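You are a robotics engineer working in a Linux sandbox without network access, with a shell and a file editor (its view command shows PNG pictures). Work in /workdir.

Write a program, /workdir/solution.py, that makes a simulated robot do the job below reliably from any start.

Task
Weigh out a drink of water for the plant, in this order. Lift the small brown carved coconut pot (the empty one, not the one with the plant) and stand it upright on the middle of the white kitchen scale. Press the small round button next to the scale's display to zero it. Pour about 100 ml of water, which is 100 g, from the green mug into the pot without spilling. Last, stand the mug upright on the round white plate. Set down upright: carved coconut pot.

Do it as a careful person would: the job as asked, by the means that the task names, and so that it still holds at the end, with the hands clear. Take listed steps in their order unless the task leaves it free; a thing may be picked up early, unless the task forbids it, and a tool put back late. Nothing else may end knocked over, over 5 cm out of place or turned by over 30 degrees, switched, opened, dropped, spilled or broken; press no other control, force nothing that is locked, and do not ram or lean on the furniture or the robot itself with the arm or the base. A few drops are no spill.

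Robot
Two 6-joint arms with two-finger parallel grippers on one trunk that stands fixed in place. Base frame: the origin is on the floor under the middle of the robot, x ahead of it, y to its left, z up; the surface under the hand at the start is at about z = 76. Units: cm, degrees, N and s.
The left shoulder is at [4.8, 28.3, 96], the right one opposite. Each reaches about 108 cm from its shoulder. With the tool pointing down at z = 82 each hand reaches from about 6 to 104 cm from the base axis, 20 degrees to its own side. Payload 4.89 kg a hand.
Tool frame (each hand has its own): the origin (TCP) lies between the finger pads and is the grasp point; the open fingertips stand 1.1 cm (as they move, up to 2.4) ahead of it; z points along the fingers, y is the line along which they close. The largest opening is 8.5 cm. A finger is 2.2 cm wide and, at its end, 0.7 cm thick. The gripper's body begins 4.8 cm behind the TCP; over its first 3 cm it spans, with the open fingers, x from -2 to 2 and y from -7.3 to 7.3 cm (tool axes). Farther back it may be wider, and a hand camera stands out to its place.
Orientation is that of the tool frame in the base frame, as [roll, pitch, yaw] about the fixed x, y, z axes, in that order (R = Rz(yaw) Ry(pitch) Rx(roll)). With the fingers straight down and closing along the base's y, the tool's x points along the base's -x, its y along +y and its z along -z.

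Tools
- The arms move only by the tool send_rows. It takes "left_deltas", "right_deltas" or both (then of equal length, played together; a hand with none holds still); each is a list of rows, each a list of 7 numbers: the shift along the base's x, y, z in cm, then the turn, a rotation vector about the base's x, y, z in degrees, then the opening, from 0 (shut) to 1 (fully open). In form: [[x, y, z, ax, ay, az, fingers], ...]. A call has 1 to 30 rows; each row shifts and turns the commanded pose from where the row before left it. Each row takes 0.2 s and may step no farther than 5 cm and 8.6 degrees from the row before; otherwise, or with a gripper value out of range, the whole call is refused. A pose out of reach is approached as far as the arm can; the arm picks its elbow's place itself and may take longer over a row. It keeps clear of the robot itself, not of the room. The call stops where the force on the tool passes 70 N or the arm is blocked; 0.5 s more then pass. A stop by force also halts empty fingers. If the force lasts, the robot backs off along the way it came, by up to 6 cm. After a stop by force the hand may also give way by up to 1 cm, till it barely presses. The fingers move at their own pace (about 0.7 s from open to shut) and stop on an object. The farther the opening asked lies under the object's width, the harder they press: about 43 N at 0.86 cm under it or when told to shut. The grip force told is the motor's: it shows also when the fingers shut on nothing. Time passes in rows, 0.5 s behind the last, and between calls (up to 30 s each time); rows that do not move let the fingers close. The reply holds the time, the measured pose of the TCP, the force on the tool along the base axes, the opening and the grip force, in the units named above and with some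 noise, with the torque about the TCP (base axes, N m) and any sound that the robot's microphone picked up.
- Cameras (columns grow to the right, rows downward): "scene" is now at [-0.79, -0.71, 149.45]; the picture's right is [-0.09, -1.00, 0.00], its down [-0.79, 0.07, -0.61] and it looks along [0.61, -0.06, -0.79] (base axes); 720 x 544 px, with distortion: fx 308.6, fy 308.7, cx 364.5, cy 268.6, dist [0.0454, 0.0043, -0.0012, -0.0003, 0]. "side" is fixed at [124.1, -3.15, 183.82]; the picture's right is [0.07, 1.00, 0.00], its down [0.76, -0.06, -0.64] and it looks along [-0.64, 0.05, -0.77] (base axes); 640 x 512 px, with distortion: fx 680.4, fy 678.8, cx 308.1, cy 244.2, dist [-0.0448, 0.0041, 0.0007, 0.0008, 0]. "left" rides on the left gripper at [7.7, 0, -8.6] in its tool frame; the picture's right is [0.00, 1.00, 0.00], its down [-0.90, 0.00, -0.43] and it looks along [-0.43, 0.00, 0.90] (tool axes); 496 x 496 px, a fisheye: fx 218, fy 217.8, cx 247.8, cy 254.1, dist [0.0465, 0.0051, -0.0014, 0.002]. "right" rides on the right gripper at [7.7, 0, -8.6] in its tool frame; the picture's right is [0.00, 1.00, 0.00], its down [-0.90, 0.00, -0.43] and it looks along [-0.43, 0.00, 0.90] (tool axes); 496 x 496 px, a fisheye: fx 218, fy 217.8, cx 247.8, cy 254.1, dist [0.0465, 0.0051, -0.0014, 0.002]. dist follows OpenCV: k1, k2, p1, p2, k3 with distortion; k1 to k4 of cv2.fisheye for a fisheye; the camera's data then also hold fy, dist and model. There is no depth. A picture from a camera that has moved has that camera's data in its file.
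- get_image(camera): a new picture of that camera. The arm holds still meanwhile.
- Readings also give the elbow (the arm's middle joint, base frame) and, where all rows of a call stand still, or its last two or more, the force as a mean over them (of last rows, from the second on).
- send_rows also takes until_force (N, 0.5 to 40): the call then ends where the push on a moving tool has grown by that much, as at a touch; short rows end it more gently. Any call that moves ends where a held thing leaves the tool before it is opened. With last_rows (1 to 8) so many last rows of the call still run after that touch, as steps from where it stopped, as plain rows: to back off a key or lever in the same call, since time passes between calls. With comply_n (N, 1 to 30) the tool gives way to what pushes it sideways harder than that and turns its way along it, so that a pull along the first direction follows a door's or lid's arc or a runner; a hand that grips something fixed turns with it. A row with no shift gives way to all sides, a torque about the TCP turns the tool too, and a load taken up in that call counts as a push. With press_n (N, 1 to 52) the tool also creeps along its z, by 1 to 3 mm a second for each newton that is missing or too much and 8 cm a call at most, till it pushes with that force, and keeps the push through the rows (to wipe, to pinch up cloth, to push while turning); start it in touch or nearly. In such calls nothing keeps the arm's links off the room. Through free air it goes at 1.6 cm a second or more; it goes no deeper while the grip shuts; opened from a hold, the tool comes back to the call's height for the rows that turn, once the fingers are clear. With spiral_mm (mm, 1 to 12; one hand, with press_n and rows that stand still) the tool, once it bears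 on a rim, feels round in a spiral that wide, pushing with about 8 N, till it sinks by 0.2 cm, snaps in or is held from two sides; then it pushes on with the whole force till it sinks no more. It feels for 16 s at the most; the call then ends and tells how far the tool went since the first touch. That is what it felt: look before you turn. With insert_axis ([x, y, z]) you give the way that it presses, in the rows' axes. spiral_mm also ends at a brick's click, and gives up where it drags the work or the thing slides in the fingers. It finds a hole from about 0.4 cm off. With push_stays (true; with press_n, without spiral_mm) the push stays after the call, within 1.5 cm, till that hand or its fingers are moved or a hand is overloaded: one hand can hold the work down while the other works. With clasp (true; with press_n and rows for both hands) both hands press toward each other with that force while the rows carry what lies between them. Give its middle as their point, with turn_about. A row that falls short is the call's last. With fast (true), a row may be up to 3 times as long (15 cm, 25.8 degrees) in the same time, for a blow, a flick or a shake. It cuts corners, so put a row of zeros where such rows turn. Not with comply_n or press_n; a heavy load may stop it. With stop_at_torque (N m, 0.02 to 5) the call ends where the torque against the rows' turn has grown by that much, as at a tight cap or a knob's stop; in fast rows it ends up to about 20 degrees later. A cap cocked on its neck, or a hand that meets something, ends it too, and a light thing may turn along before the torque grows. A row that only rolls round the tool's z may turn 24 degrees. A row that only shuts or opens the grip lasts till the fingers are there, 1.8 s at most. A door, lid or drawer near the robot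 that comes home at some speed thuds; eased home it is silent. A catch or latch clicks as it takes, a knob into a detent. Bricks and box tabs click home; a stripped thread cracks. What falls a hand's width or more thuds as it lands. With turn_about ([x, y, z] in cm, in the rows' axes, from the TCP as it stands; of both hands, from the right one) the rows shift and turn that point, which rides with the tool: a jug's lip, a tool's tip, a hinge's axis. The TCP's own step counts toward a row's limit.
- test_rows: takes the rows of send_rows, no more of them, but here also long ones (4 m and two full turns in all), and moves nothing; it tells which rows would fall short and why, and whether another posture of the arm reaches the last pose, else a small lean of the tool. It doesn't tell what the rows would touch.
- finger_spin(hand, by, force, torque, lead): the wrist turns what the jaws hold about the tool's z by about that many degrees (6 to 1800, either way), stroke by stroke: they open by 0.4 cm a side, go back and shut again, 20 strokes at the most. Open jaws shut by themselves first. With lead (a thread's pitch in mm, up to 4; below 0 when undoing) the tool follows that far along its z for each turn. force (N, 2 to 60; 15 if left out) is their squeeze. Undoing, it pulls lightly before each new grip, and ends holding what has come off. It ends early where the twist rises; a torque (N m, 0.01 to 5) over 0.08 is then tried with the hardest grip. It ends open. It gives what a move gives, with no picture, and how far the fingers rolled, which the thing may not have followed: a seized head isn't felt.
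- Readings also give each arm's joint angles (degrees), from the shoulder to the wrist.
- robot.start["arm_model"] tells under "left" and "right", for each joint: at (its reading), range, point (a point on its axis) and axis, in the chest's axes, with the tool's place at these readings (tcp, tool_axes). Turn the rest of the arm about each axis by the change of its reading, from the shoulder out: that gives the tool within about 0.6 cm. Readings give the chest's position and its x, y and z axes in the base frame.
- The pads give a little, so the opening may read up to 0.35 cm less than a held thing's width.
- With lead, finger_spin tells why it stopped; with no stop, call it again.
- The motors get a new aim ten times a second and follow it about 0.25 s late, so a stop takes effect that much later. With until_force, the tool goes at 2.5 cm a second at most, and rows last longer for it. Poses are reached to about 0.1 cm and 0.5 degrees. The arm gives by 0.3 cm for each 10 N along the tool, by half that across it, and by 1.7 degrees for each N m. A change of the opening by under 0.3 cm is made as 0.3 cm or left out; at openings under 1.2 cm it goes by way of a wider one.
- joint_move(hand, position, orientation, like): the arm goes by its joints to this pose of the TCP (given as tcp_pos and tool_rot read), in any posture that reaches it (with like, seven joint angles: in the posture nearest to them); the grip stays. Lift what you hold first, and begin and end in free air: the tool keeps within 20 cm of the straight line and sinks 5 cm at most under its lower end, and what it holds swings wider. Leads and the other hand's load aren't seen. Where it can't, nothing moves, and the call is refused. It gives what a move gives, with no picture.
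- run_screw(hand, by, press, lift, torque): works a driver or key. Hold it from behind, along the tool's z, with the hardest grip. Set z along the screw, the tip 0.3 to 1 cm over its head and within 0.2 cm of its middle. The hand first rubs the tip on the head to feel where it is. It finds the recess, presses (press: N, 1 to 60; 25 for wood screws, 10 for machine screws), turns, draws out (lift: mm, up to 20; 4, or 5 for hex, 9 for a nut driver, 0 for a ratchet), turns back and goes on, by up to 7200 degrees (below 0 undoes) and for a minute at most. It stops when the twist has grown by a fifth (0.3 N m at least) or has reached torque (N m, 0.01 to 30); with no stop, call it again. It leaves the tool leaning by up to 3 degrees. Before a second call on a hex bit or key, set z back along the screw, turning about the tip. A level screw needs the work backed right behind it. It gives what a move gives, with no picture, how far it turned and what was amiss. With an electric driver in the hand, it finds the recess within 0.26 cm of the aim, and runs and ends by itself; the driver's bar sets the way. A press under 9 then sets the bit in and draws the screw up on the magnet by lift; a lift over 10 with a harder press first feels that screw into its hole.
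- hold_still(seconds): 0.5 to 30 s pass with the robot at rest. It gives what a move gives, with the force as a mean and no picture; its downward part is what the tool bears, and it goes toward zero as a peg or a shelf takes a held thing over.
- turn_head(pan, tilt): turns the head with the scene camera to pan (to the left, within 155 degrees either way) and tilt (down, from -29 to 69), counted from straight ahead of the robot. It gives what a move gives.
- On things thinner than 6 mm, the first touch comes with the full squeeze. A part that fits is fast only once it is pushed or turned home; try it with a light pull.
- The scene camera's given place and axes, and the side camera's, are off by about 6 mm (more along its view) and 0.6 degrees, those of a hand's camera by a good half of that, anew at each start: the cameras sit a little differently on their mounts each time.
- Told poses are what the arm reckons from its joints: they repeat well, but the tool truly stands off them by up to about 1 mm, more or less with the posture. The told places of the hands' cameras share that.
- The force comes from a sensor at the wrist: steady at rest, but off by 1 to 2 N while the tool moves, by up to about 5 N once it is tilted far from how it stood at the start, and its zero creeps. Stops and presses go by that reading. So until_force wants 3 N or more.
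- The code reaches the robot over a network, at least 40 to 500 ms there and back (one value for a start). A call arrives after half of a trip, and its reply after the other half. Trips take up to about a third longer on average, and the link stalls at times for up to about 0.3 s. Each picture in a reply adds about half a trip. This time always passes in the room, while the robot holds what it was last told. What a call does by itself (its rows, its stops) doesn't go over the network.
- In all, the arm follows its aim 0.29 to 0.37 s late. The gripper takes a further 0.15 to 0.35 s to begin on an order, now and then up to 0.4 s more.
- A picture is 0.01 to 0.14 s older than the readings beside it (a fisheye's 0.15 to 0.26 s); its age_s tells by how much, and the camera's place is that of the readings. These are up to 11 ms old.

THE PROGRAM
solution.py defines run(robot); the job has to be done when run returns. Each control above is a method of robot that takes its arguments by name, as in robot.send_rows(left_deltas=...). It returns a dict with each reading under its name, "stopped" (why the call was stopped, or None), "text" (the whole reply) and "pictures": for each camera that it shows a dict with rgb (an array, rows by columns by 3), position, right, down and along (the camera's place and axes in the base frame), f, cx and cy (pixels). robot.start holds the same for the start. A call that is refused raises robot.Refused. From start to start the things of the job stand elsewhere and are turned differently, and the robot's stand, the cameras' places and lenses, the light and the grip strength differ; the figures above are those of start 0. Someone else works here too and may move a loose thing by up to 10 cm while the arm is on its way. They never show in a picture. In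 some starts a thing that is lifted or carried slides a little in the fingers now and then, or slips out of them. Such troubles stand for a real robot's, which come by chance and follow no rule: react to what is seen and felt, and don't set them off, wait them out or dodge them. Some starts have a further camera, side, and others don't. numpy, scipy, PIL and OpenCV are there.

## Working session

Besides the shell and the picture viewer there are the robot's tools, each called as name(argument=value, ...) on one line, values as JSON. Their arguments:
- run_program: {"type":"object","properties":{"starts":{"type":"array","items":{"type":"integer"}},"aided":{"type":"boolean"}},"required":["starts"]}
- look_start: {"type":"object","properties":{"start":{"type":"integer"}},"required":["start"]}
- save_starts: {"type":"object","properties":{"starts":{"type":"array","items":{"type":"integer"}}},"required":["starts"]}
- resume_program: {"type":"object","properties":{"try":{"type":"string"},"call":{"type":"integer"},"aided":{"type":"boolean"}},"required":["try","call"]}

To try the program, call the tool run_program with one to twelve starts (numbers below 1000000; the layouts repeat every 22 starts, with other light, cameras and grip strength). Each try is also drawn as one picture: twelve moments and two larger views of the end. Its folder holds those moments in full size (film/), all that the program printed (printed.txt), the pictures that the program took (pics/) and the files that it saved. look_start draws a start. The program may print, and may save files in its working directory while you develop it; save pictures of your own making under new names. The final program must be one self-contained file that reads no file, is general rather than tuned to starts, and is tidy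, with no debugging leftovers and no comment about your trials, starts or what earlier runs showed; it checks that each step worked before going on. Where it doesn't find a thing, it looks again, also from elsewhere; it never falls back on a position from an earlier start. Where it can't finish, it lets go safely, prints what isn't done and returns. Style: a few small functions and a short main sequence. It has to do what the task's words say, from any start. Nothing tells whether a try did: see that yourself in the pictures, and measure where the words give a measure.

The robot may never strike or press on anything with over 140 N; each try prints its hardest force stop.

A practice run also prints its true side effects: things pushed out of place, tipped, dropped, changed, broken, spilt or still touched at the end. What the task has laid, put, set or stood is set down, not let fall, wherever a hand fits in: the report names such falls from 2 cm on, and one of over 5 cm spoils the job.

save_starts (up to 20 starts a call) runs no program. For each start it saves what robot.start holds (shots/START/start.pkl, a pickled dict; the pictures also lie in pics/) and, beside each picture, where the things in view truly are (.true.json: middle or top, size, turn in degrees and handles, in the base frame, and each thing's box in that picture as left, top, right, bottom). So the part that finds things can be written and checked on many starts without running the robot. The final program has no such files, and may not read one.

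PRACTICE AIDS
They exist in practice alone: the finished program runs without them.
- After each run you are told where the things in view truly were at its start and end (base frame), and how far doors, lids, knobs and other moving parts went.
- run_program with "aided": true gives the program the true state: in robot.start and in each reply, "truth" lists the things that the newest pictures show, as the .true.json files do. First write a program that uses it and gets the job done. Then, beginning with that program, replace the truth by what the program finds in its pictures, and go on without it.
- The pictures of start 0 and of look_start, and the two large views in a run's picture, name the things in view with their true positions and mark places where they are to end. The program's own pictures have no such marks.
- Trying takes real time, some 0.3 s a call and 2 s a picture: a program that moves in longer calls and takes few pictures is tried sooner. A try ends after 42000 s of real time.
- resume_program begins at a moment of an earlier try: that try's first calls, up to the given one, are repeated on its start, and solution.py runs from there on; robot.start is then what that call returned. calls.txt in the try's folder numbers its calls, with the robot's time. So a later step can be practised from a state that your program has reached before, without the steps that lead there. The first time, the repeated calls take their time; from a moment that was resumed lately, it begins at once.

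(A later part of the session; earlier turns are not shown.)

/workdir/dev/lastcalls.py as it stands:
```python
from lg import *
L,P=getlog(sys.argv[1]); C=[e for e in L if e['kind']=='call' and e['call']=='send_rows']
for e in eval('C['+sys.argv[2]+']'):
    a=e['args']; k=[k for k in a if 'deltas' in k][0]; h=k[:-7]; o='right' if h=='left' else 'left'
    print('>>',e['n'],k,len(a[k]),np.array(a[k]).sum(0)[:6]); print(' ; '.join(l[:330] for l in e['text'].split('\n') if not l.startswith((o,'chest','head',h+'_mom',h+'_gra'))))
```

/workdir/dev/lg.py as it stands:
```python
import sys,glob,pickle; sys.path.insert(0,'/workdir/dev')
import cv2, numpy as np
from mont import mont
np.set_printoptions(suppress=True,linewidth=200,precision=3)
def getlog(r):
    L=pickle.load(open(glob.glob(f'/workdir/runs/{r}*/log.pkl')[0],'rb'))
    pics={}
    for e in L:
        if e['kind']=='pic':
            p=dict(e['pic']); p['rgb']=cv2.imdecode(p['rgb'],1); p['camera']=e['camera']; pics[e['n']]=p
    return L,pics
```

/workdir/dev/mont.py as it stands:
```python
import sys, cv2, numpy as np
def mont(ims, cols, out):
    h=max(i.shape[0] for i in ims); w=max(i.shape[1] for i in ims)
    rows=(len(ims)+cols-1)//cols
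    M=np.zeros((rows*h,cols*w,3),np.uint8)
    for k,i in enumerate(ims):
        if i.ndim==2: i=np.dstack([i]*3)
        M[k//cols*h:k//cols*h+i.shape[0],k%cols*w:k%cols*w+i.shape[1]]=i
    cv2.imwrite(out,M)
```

run_program(starts=[56,57,58,59,60,61,62,63,64,65])

```text
start 56: the program ran to its end; ended at 364 s after 193 calls; force stops 0; side effects: none; picture: runs/015_start56/film.png
truly, at the start (base frame, cm): carved coconut bowl middle [63.8, 15.2, 82.3], turned 180.0 degrees; kitchen scale pan top [66.8, -10.0, 77.8], turned -90.0 degrees; kitchen scale tare button middle [56.4, -15.5, 77.9], slid to -0.0 (shut 0.0, open 0.2); mug middle [30.8, -3.6, 80.3], turned 177.0 degrees; dessert plate middle [54.0, -37.9, 77.0], turned 55.0 degrees; jade plant middle [61.0, 27.5, 85.4], turned 180.0 degrees; glass table mat middle [70.0, 22.3, 76.2], turned 180.0 degrees; lighter middle [73.6, 23.5, 76.9], turned -138.0 degrees; kitchen scale middle [65.0, -10.0, 76.9], turned -90.0 degrees
truly, at the end (base frame, cm): carved coconut bowl middle [66.8, -9.7, 83.7], turned -172.0 degrees; kitchen scale pan top [66.8, -10.0, 77.8], turned -90.0 degrees; kitchen scale tare button middle [56.4, -15.5, 77.9], slid to -0.0 (shut 0.0, open 0.2); mug middle [55.3, -38.5, 81.1], turned -24.0 degrees; dessert plate middle [54.0, -37.9, 77.0], turned 55.0 degrees; jade plant middle [61.0, 27.5, 85.4], turned 180.0 degrees
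truly, parts that move: kitchen scale tare button slides from 0 (shut) to 2 (open) mm: -0 at the start, -0 to 1.5 on the way, -0 at the end
weigh [0, 0]
weigh [0, 0]
[37] hold [ 1.13  0.03 -2.41] 24.1 -> [ 0.78  0.03 -2.42] 21.8 share 0.79
tip 60.0 lean 21.8 real 206
weigh [67, 67]
[41] hold [ 0.78  0.03 -2.42] 21.8 -> [ 0.5   0.02 -2.32] 17.5 share 0.78
tip 66.8 lean 17.5 real 92
weigh [99, 99]
[45] hold [ 0.5   0.02 -2.32] 17.5 -> [ 0.27  0.01 -2.23] 14.7 share 0.77
The scale shows 99 g.
real 920 robot 363.5

start 57: the program ran to its end; ended at 190 s after 109 calls; force stops 1, the hardest at 70 N; side effects: none; picture: runs/015_start57/film.png
truly, at the start (base frame, cm): carved coconut bowl middle [63.8, 15.2, 82.3], turned 180.0 degrees; kitchen scale pan top [66.8, -10.0, 77.8], turned -90.0 degrees; kitchen scale tare button middle [56.4, -15.5, 77.9], slid to -0.0 (shut 0.0, open 0.2); mug middle [44.9, 0.0, 80.3], turned 44.0 degrees; dessert plate middle [39.0, -21.2, 77.0], turned -178.0 degrees; jade plant middle [61.0, 27.5, 85.4], turned 180.0 degrees; kitchen scale middle [65.0, -10.0, 76.9], turned -90.0 degrees; glass table mat middle [70.0, 22.3, 76.2], turned 180.0 degrees
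truly, at the end (base frame, cm): carved coconut bowl middle [60.5, -8.3, 83.7], turned -168.0 degrees; kitchen scale pan top [66.8, -10.0, 77.8], turned -90.0 degrees; kitchen scale tare button middle [56.4, -15.5, 77.9], slid to -0.0 (shut 0.0, open 0.2); mug middle [44.9, 0.0, 80.3], turned 44.0 degrees; dessert plate middle [39.0, -21.2, 77.0], turned -178.0 degrees; kitchen scale middle [65.0, -10.0, 76.9], turned -90.0 degrees; jade plant middle [61.0, 27.5, 85.4], turned 180.0 degrees; glass table mat middle [70.0, 22.3, 76.2], turned 180.0 degrees; lighter middle [73.6, 23.5, 76.9], turned -138.0 degrees
truly, parts that move: kitchen scale tare button slides from 0 (shut) to 2 (open) mm: -0 at the start, -0 to -0 on the way, -0 at the end
! send_rows 147.0 stopped in row 7 (right hand): the force on the tool passed its limit at 70 N (the readings are from after the stop); the commanded pose is now the measured one []
FAIL [23] t=147.0 zero_scale: Failed('the right hand was stopped on its way') ['travel', 'move']
[25] see_scale NONE share 0.01 guess [ 12.  -63.5  77.8  -4. ] true None
FAIL [25] t=166.8 zero_scale: NotThere("the scale can't be made out from near by") ['settle_over']
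FAIL [26] t=186.4 zero_scale: Failed('the right hand was stopped on its way') ['travel', 'move']
Not done: zero the scale; pour the water and stand the mug on the plate. Reason: the right hand was stopped on its way.
real 309 robot 189.5

start 58: the program ran to its end; ended at 290 s after 195 calls; force stops 0; side effects: none; picture: runs/015_start58/film.png
truly, at the start (base frame, cm): carved coconut bowl middle [63.8, 15.2, 82.3], turned 180.0 degrees; kitchen scale pan top [66.8, -10.0, 77.8], turned -90.0 degrees; kitchen scale tare button middle [56.4, -15.5, 77.9], slid to -0.0 (shut 0.0, open 0.2); mug middle [36.2, 1.3, 80.3], turned -126.0 degrees; dessert plate middle [37.7, -30.7, 77.0], turned 39.0 degrees; jade plant middle [61.0, 27.5, 85.4], turned 180.0 degrees; glass table mat middle [70.0, 22.3, 76.2], turned 180.0 degrees; kitchen scale middle [65.0, -10.0, 76.9], turned -90.0 degrees; lighter middle [73.6, 23.5, 76.9], turned -138.0 degrees
truly, at the end (base frame, cm): carved coconut bowl middle [67.0, -9.7, 83.7], turned -177.0 degrees; kitchen scale pan top [66.8, -10.0, 77.8], turned -90.0 degrees; kitchen scale tare button middle [56.4, -15.5, 77.9], slid to -0.0 (shut 0.0, open 0.2); mug middle [37.6, -32.2, 81.1], turned -97.0 degrees; dessert plate middle [37.7, -30.7, 77.0], turned 39.0 degrees; jade plant middle [61.0, 27.5, 85.4], turned 180.0 degrees
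truly, parts that move: kitchen scale tare button slides from 0 (shut) to 2 (open) mm: -0 at the start, -0 to 1.2 on the way, -0 at the end
[17] see_mouth far [62.  13.5 88.6  0. ] [63.8 15.1 88.2]
weigh [0, 0]
weigh [0, 0]
tip 60.0 lean 24.5 real 125
weigh [61, 61]
tip 68.0 lean 24.8 real 162
weigh [100, 100]
The scale shows 100 g.
real 787 robot 290.0

start 59: the program ran to its end; ended at 308 s after 192 calls; force stops 0; side effects: none; picture: runs/015_start59/film.png
truly, at the start (base frame, cm): carved coconut bowl middle [63.8, 15.2, 82.3], turned -180.0 degrees; kitchen scale pan top [66.8, -10.0, 77.8], turned -90.0 degrees; kitchen scale tare button middle [56.4, -15.5, 77.9], slid to -0.0 (shut 0.0, open 0.2); mug middle [42.4, 0.4, 80.3], turned -55.0 degrees; dessert plate middle [47.4, -37.5, 77.0], turned 19.0 degrees; jade plant middle [61.0, 27.5, 85.4], turned -180.0 degrees
truly, at the end (base frame, cm): carved coconut bowl middle [67.1, -9.9, 83.7], turned -154.0 degrees; kitchen scale pan top [66.8, -10.0, 77.8], turned -90.0 degrees; kitchen scale tare button middle [56.4, -15.5, 77.9], slid to -0.0 (shut 0.0, open 0.2); mug middle [47.3, -38.9, 81.1], turned -96.0 degrees; dessert plate middle [47.4, -37.5, 77.0], turned 19.0 degrees; jade plant middle [61.0, 27.5, 85.4], turned 180.0 degrees
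truly, parts that move: kitchen scale tare button slides from 0 (shut) to 2 (open) mm: -0 at the start, -0 to 0.8 on the way, -0 at the end
[18] see_mouth far [63.9 15.2 88.4] [60.9 15.8 88.5]
weigh [0, 0]
weigh [0, 0]
tip 60.0 lean 24.5 real 170
weigh [64, 64]
tip 67.4 lean 25.6 real 111
weigh [97, 97]
The scale shows 97 g.
real 806 robot 307.6

start 60: the program ran to its end; ended at 292 s after 199 calls; force stops 0; side effects: none; picture: runs/015_start60/film.png
truly, at the start (base frame, cm): carved coconut bowl middle [63.8, 10.2, 82.3], turned 180.0 degrees; kitchen scale pan top [66.8, -15.0, 77.8], turned -90.0 degrees; kitchen scale tare button middle [56.4, -20.5, 77.9], slid to -0.0 (shut 0.0, open 0.2); mug middle [31.9, -3.3, 80.3], turned -149.0 degrees; dessert plate middle [56.7, -37.7, 77.0], turned 136.0 degrees; jade plant middle [61.0, 22.5, 85.4], turned 180.0 degrees; kitchen scale middle [65.0, -15.0, 76.9], turned -90.0 degrees
truly, at the end (base frame, cm): carved coconut bowl middle [67.1, -14.5, 83.7], turned -170.0 degrees; kitchen scale pan top [66.8, -15.0, 77.8], turned -90.0 degrees; kitchen scale tare button middle [56.4, -20.5, 77.9], slid to -0.0 (shut 0.0, open 0.2); mug middle [56.6, -39.3, 81.1], turned -96.0 degrees; dessert plate middle [56.7, -37.7, 77.0], turned 136.0 degrees; jade plant middle [61.0, 22.5, 85.4], turned 180.0 degrees
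truly, parts that move: kitchen scale tare button slides from 0 (shut) to 2 (open) mm: -0 at the start, -0 to 1.6 on the way, -0 at the end
weigh [0, 0]
weigh [0, 0]
tip 60.0 lean 25.7 real 119
weigh [58, 58]
tip 68.7 lean 25.8 real 165
weigh [100, 100]
[51] hold [ 1.29 -0.01 -2.36] 24.9 -> [ 0.89 -0.03 -2.25] 19.0 share 0.77
The scale shows 100 g.
real 806 robot 292.0

start 61: the program ran to its end; ended at 134 s after 80 calls; force stops 0; side effects: none; picture: runs/015_start61/film.png
truly, at the start (base frame, cm): carved coconut bowl middle [63.8, 10.2, 82.3], turned 180.0 degrees; kitchen scale pan top [66.8, -15.0, 77.8], turned -90.0 degrees; kitchen scale tare button middle [56.4, -20.5, 77.9], slid to -0.0 (shut 0.0, open 0.2); mug middle [35.4, -8.7, 80.3], turned 3.0 degrees; dessert plate middle [35.0, -30.7, 77.0], turned -137.0 degrees; jade plant middle [61.0, 22.5, 85.4], turned 180.0 degrees
truly, at the end (base frame, cm): carved coconut bowl middle [67.1, -14.8, 83.7], turned -177.0 degrees; kitchen scale pan top [66.8, -15.0, 77.8], turned -90.0 degrees; kitchen scale tare button middle [56.4, -20.5, 77.9], slid to -0.0 (shut 0.0, open 0.2); mug middle [35.4, -8.7, 80.3], turned 3.0 degrees; dessert plate middle [35.0, -30.7, 77.0], turned -137.0 degrees; kitchen scale middle [65.0, -15.0, 76.9], turned -90.0 degrees; glass table mat middle [70.0, 17.3, 76.2], turned 180.0 degrees; jade plant middle [61.0, 22.5, 85.4], turned 180.0 degrees; lighter middle [73.6, 18.5, 76.9], turned -138.0 degrees
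truly, parts that move: kitchen scale tare button slides from 0 (shut) to 2 (open) mm: -0 at the start, -0 to -0 on the way, -0 at the end
Not done: stand the pot on the scale; zero the scale; pour the water and stand the mug on the plate. Reason: the left hand was stopped on its way.
real 230 robot 133.5

start 62: the program ran to its end; ended at 370 s after 190 calls; force stops 0; side effects: none; picture: runs/015_start62/film.png
truly, at the start (base frame, cm): carved coconut bowl middle [63.8, 10.2, 82.3], turned 180.0 degrees; kitchen scale pan top [66.8, -15.0, 77.8], turned -90.0 degrees; kitchen scale tare button middle [56.4, -20.5, 77.9], slid to -0.0 (shut 0.0, open 0.2); mug middle [30.9, 0.4, 80.3], turned -18.0 degrees; dessert plate middle [33.4, -15.9, 77.0], turned 94.0 degrees; jade plant middle [61.0, 22.5, 85.4], turned 180.0 degrees; kitchen scale middle [65.0, -15.0, 76.9], turned -90.0 degrees; glass table mat middle [70.0, 17.3, 76.2], turned 180.0 degrees; lighter middle [73.6, 18.5, 76.9], turned -138.0 degrees
truly, at the end (base frame, cm): carved coconut bowl middle [67.1, -15.1, 83.7], turned -174.0 degrees; kitchen scale pan top [66.8, -15.0, 77.8], turned -90.0 degrees; kitchen scale tare button middle [56.4, -20.5, 77.9], slid to -0.0 (shut 0.0, open 0.2); mug middle [33.6, -17.4, 81.1], turned -78.0 degrees; dessert plate middle [33.4, -15.9, 77.0], turned 94.0 degrees; jade plant middle [61.0, 22.5, 85.4], turned 180.0 degrees
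truly, parts that move: kitchen scale tare button slides from 0 (shut) to 2 (open) mm: -0 at the start, -0 to 1.6 on the way, -0 at the end
weigh [0, 0]
weigh [0, 0]
tip 60.0 lean 25.3 real 202
weigh [58, 58]
tip 68.7 lean 25.4 real 101
weigh [101, 101]
The scale shows 101 g.
real 924 robot 369.3

start 63: the program ran to its end; ended at 371 s after 195 calls; force stops 0; side effects: none; picture: runs/015_start63/film.png
truly, at the start (base frame, cm): carved coconut bowl middle [63.8, 20.2, 82.3], turned -180.0 degrees; kitchen scale pan top [66.8, -5.0, 77.8], turned -90.0 degrees; kitchen scale tare button middle [56.4, -10.5, 77.9], slid to -0.0 (shut 0.0, open 0.2); mug middle [46.4, 9.1, 80.3], turned 91.0 degrees; dessert plate middle [41.2, -6.8, 77.0], turned 178.0 degrees; jade plant middle [61.0, 32.5, 85.4], turned -180.0 degrees; kitchen scale middle [65.0, -5.0, 76.9], turned -90.0 degrees
truly, at the end (base frame, cm): carved coconut bowl middle [66.8, -4.6, 83.7], turned 176.0 degrees; kitchen scale pan top [66.8, -5.0, 77.8], turned -90.0 degrees; kitchen scale tare button middle [56.4, -10.5, 77.9], slid to -0.0 (shut 0.0, open 0.2); mug middle [42.5, -7.3, 81.1], turned -23.0 degrees; dessert plate middle [41.2, -6.8, 77.0], turned 178.0 degrees; jade plant middle [61.0, 32.5, 85.4], turned -180.0 degrees
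truly, parts that move: kitchen scale tare button slides from 0 (shut) to 2 (open) mm: -0 at the start, -0 to 1.2 on the way, -0 at the end
weigh [0, 0]
weigh [0, 0]
tip 60.0 lean 25.2 real 206
weigh [60, 60]
tip 68.2 lean 26.3 real 104
weigh [99, 99]
The scale shows 99 g.
real 950 robot 370.3

start 64: the program ran to its end; ended at 286 s after 194 calls; force stops 0; side effects: none; picture: runs/015_start64/film.png
truly, at the start (base frame, cm): carved coconut bowl middle [63.8, 20.2, 82.3], turned -180.0 degrees; kitchen scale pan top [66.8, -5.0, 77.8], turned -90.0 degrees; kitchen scale tare button middle [56.4, -10.5, 77.9], slid to -0.0 (shut 0.0, open 0.2); mug middle [45.4, 4.5, 80.3], turned -169.0 degrees; dessert plate middle [36.2, -15.5, 77.0], turned 55.0 degrees; jade plant middle [61.0, 32.5, 85.4], turned -180.0 degrees; kitchen scale middle [65.0, -5.0, 76.9], turned -90.0 degrees
truly, at the end (base frame, cm): carved coconut bowl middle [66.9, -4.5, 83.7], turned -172.0 degrees; kitchen scale pan top [66.8, -5.0, 77.8], turned -90.0 degrees; kitchen scale tare button middle [56.4, -10.5, 77.9], slid to -0.0 (shut 0.0, open 0.2); mug middle [37.6, -16.0, 81.1], turned -23.0 degrees; dessert plate middle [36.2, -15.5, 77.0], turned 55.0 degrees; jade plant middle [61.0, 32.5, 85.4], turned -180.0 degrees
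truly, parts that move: kitchen scale tare button slides from 0 (shut) to 2 (open) mm: -0 at the start, -0 to 1.5 on the way, -0 at the end
weigh [0, 0]
weigh [0, 0]
tip 60.0 lean 25.3 real 116
weigh [62, 62]
tip 67.8 lean 25.6 real 161
weigh [98, 98]
The scale shows 98 g.
real 792 robot 285.7

start 65: the program ran to its end; ended at 151 s after 104 calls; force stops 0; side effects: none; picture: runs/015_start65/film.png
truly, at the start (base frame, cm): carved coconut bowl middle [63.8, 10.2, 82.3], turned -180.0 degrees; kitchen scale pan top [66.8, -15.0, 77.8], turned -90.0 degrees; kitchen scale tare button middle [56.4, -20.5, 77.9], slid to -0.0 (shut 0.0, open 0.2); mug middle [38.1, 1.8, 80.3], turned -118.0 degrees; dessert plate middle [58.4, -39.2, 77.0], turned 62.0 degrees; jade plant middle [61.0, 22.5, 85.4], turned -180.0 degrees
truly, at the end (base frame, cm): carved coconut bowl middle [67.2, -15.4, 83.7], turned 170.0 degrees; kitchen scale pan top [66.8, -15.0, 77.8], turned -90.0 degrees; kitchen scale tare button middle [56.4, -20.5, 77.9], slid to -0.0 (shut 0.0, open 0.2); mug middle [38.1, 1.8, 80.3], turned -118.0 degrees; dessert plate middle [58.4, -39.2, 77.0], turned 62.0 degrees; kitchen scale middle [65.0, -15.0, 76.9], turned -90.0 degrees; glass table mat middle [70.0, 17.3, 76.2], turned -180.0 degrees; jade plant middle [61.0, 22.5, 85.4], turned -180.0 degrees; lighter middle [73.6, 18.5, 76.9], turned -138.0 degrees
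truly, parts that move: kitchen scale tare button slides from 0 (shut) to 2 (open) mm: -0 at the start, -0 to -0 on the way, -0 at the end
[19] see_mouth NONE share 0.12 guess [63.7  9.9 88.5] true None
FAIL [19] t=92.7 stand_pot_on_scale: NotThere("the pot can't be made out from near by") ['pick_pot', 'settle_over']
Not done: stand the pot on the scale; zero the scale; pour the water and stand the mug on the plate. Reason: the left hand was stopped on its way.
real 252 robot 151.3
```

```bash
cd /workdir/dev; for s in 61 65; do python3 lastcalls.py 015_start$s -2: | cut -c1-900; done; echo; python3 - <<'E'
from lg import *
L,P=getlog('015_start57')
for e in L:
    if e['n']>=19 and e['kind'] in('spot','see_scale','see_mouth'): print(e['n'],e['kind'],e.get('name'),e['result'],e.get('share'),P[e['n']]['camera'])
    if e['n']>=21 and e['kind']=='call' and e['call']=='send_rows': print('   ',e['n'],[l[:200] for l in e['text'].split('\n') if l.startswith(('time','stopped','right hand','heard')) or ('right_deltas' in e['args'] and l.startswith('right_tcp')) or ('left_deltas' in e['args'] and l.startswith('left_tcp'))])
mont([cv2.resize(P[n]['rgb'][...,::-1],None,fx=.8,fy=.8,interpolation=cv2.INTER_AREA) for n in (22,23,24,26)],4,'m1.png')
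E
```

```text
>> 22 left_deltas 3 [0. 0. 0. 0. 0. 0.]
time: 131.8 ; left_tcp_pos: [65.56, -15.82, 94.66] ; left_tool_rot: [-140.1, 0.2, -70.0] ; left_contact_force: [0.0, 0.4, -1.2] ; left_mean force: [0.1, 0.49, -1.19] ; left_gripper_width: 1.87 ; left_joint angles: [44.6, 46.6, 0.0, 66.3, 132.6, 125.5, 148.2] ; left_elbow: [27.49, 19.8, 125.19] ; left joints allow a turn about the tool's z of: [320.0, -20.0]
>> 22 left_deltas 5 [-3.009 -1.11   3.836  0.     0.     0.   ]
time: 133.5 ; left_tcp_pos: [63.55, -16.6, 97.31] ; left_tool_rot: [-140.1, 0.1, -70.0] ; left_contact_force: [0.2, 1.0, -1.6] ; left_gripper_width: 1.87 ; left_joint angles: [46.1, 44.3, 0.0, 66.2, 129.1, 126.0, 150.0] ; left_elbow: [26.1, 20.13, 126.42] ; left hand out of reach, approached as far as the arm can: row 4 (row 4: the arm would meet the other arm; short by 1.0 cm and 0.0 degrees) ; left joints allow a turn about the tool's z of: [320.0, -20.0]
>> 29 left_deltas 5 [-3.02  -1.099  3.83   0.     0.     0.   ]
time: 150.4 ; left_tcp_pos: [62.49, -16.72, 98.48] ; left_tool_rot: [-140.0, 0.0, -70.1] ; left_contact_force: [1.6, -1.9, 0.0] ; left_gripper_width: 1.89 ; left_joint angles: [46.7, 42.9, 0.0, 66.9, 128.2, 126.2, 150.6] ; left_elbow: [25.31, 20.52, 127.09] ; left hand out of reach, approached as far as the arm can: row 5 (row 5: the arm would meet the other arm; short by 0.4 cm and 0.0 degrees) ; left joints allow a turn about the tool's z of: [320.0, -20.0]
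>> 29 left_deltas 4 [0.   0.   1.52 0.   0.   0.  ]
time: 151.3 ; left_tcp_pos: [62.51, -16.71, 98.43] ; left_tool_rot: [-140.0, 0.0, -70.0] ; left_contact_force: [1.5, -1.9, -0.1] ; left_gripper_width: 1.89 ; left_joint angles: [46.7, 42.9, 0.0, 66.9, 128.2, 126.1, 150.6] ; left_elbow: [25.31, 20.52, 127.09] ; left hand out of reach, approached as far as the arm can: row 1 (row 1: the arm would meet the other arm; short by 0.4 cm and 0.0 degrees) ; left joints allow a turn about the tool's z of: [320.0, -20.0]

19 see_mouth None [63.642 15.057 88.158] 0.7888888888888889 left
20 see_scale None [ 64.757 -10.13   77.614  -0.043] 0.9953271028037384 left
21 see_scale None [ 64.758 -10.104  77.599   0.128] 1.0 left
    21 ['time: 121.5', 'left_tcp_pos: [68.71, -9.39, 90.1]', "stopped in row 7 (left hand): the force on the tool changed by as much as was asked; the commanded pose now lies on the row's line, as far along as the tool got"]
    21 ['time: 123.3', 'left_tcp_pos: [68.72, -9.37, 90.34]']
    21 ['time: 125.1', 'left_tcp_pos: [65.05, -10.73, 94.67]']
22 see_mouth None [ 66.583 -10.071  89.638] 0.8444444444444444 left
    22 ['time: 128.0', 'left_tcp_pos: [65.06, -10.73, 94.65]']
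    22 ['time: 129.8', 'left_tcp_pos: [62.09, -11.82, 98.47]']
    22 ['time: 131.3', 'left_tcp_pos: [62.08, -11.81, 100.0]']
    22 ['time: 136.3', 'left_tcp_pos: [47.94, 28.01, 116.02]']
23 spot scale [ 65.5 -10.   77.8   4. ] None scene
    23 ['time: 142.2', 'right_tcp_pos: [48.0, -33.96, 115.92]']
    23 ['time: 144.8', 'right_tcp_pos: [57.33, -16.11, 100.0]']
    23 ['time: 147.0', 'right_tcp_pos: [57.35, -16.15, 84.4]', 'stopped in row 7 (right hand): the force on the tool passed its limit at 70 N (the readings are from after the stop); the commanded pose is now the measured one']
    23 ['time: 148.3', 'right_tcp_pos: [57.35, -16.13, 84.41]']
    23 ['time: 150.1', 'right_tcp_pos: [57.33, -16.14, 89.36]']
    23 ['time: 152.1', 'right_tcp_pos: [57.31, -16.17, 100.03]']
    23 ['time: 154.7', 'right_tcp_pos: [47.99, -33.98, 115.95]']
24 spot scale [ 12.  -63.5  77.8  -4. ] None scene
    24 ['time: 159.5', 'right_tcp_pos: [48.0, -33.96, 115.94]']
    24 ['time: 163.5', 'right_tcp_pos: [2.99, -68.34, 99.95]']
    24 ['time: 165.7', 'right_tcp_pos: [3.14, -68.41, 82.82]']
25 see_scale None None 0.014018691588785047 right
    25 ['time: 168.8', 'right_tcp_pos: [3.13, -68.42, 82.82]']
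    25 ['time: 170.5', 'right_tcp_pos: [3.12, -68.46, 87.8]']
    25 ['time: 172.5', 'right_tcp_pos: [3.1, -68.45, 100.0]']
    25 ['time: 176.5', 'right_tcp_pos: [47.93, -33.96, 116.01]']
26 spot scale [ 66.  -10.5  77.8   0. ] None scene
    26 ['time: 181.6', 'right_tcp_pos: [47.94, -33.98, 116.0]']
    26 ['time: 184.2', 'right_tcp_pos: [57.42, -15.93, 100.05]']
    26 ['time: 186.4', 'right_tcp_pos: [57.53, -16.23, 83.82]']
    26 ['time: 187.8', 'right_tcp_pos: [57.54, -16.22, 83.78]']
    26 ['time: 189.5', 'right_tcp_pos: [57.22, -16.28, 87.73]']
```

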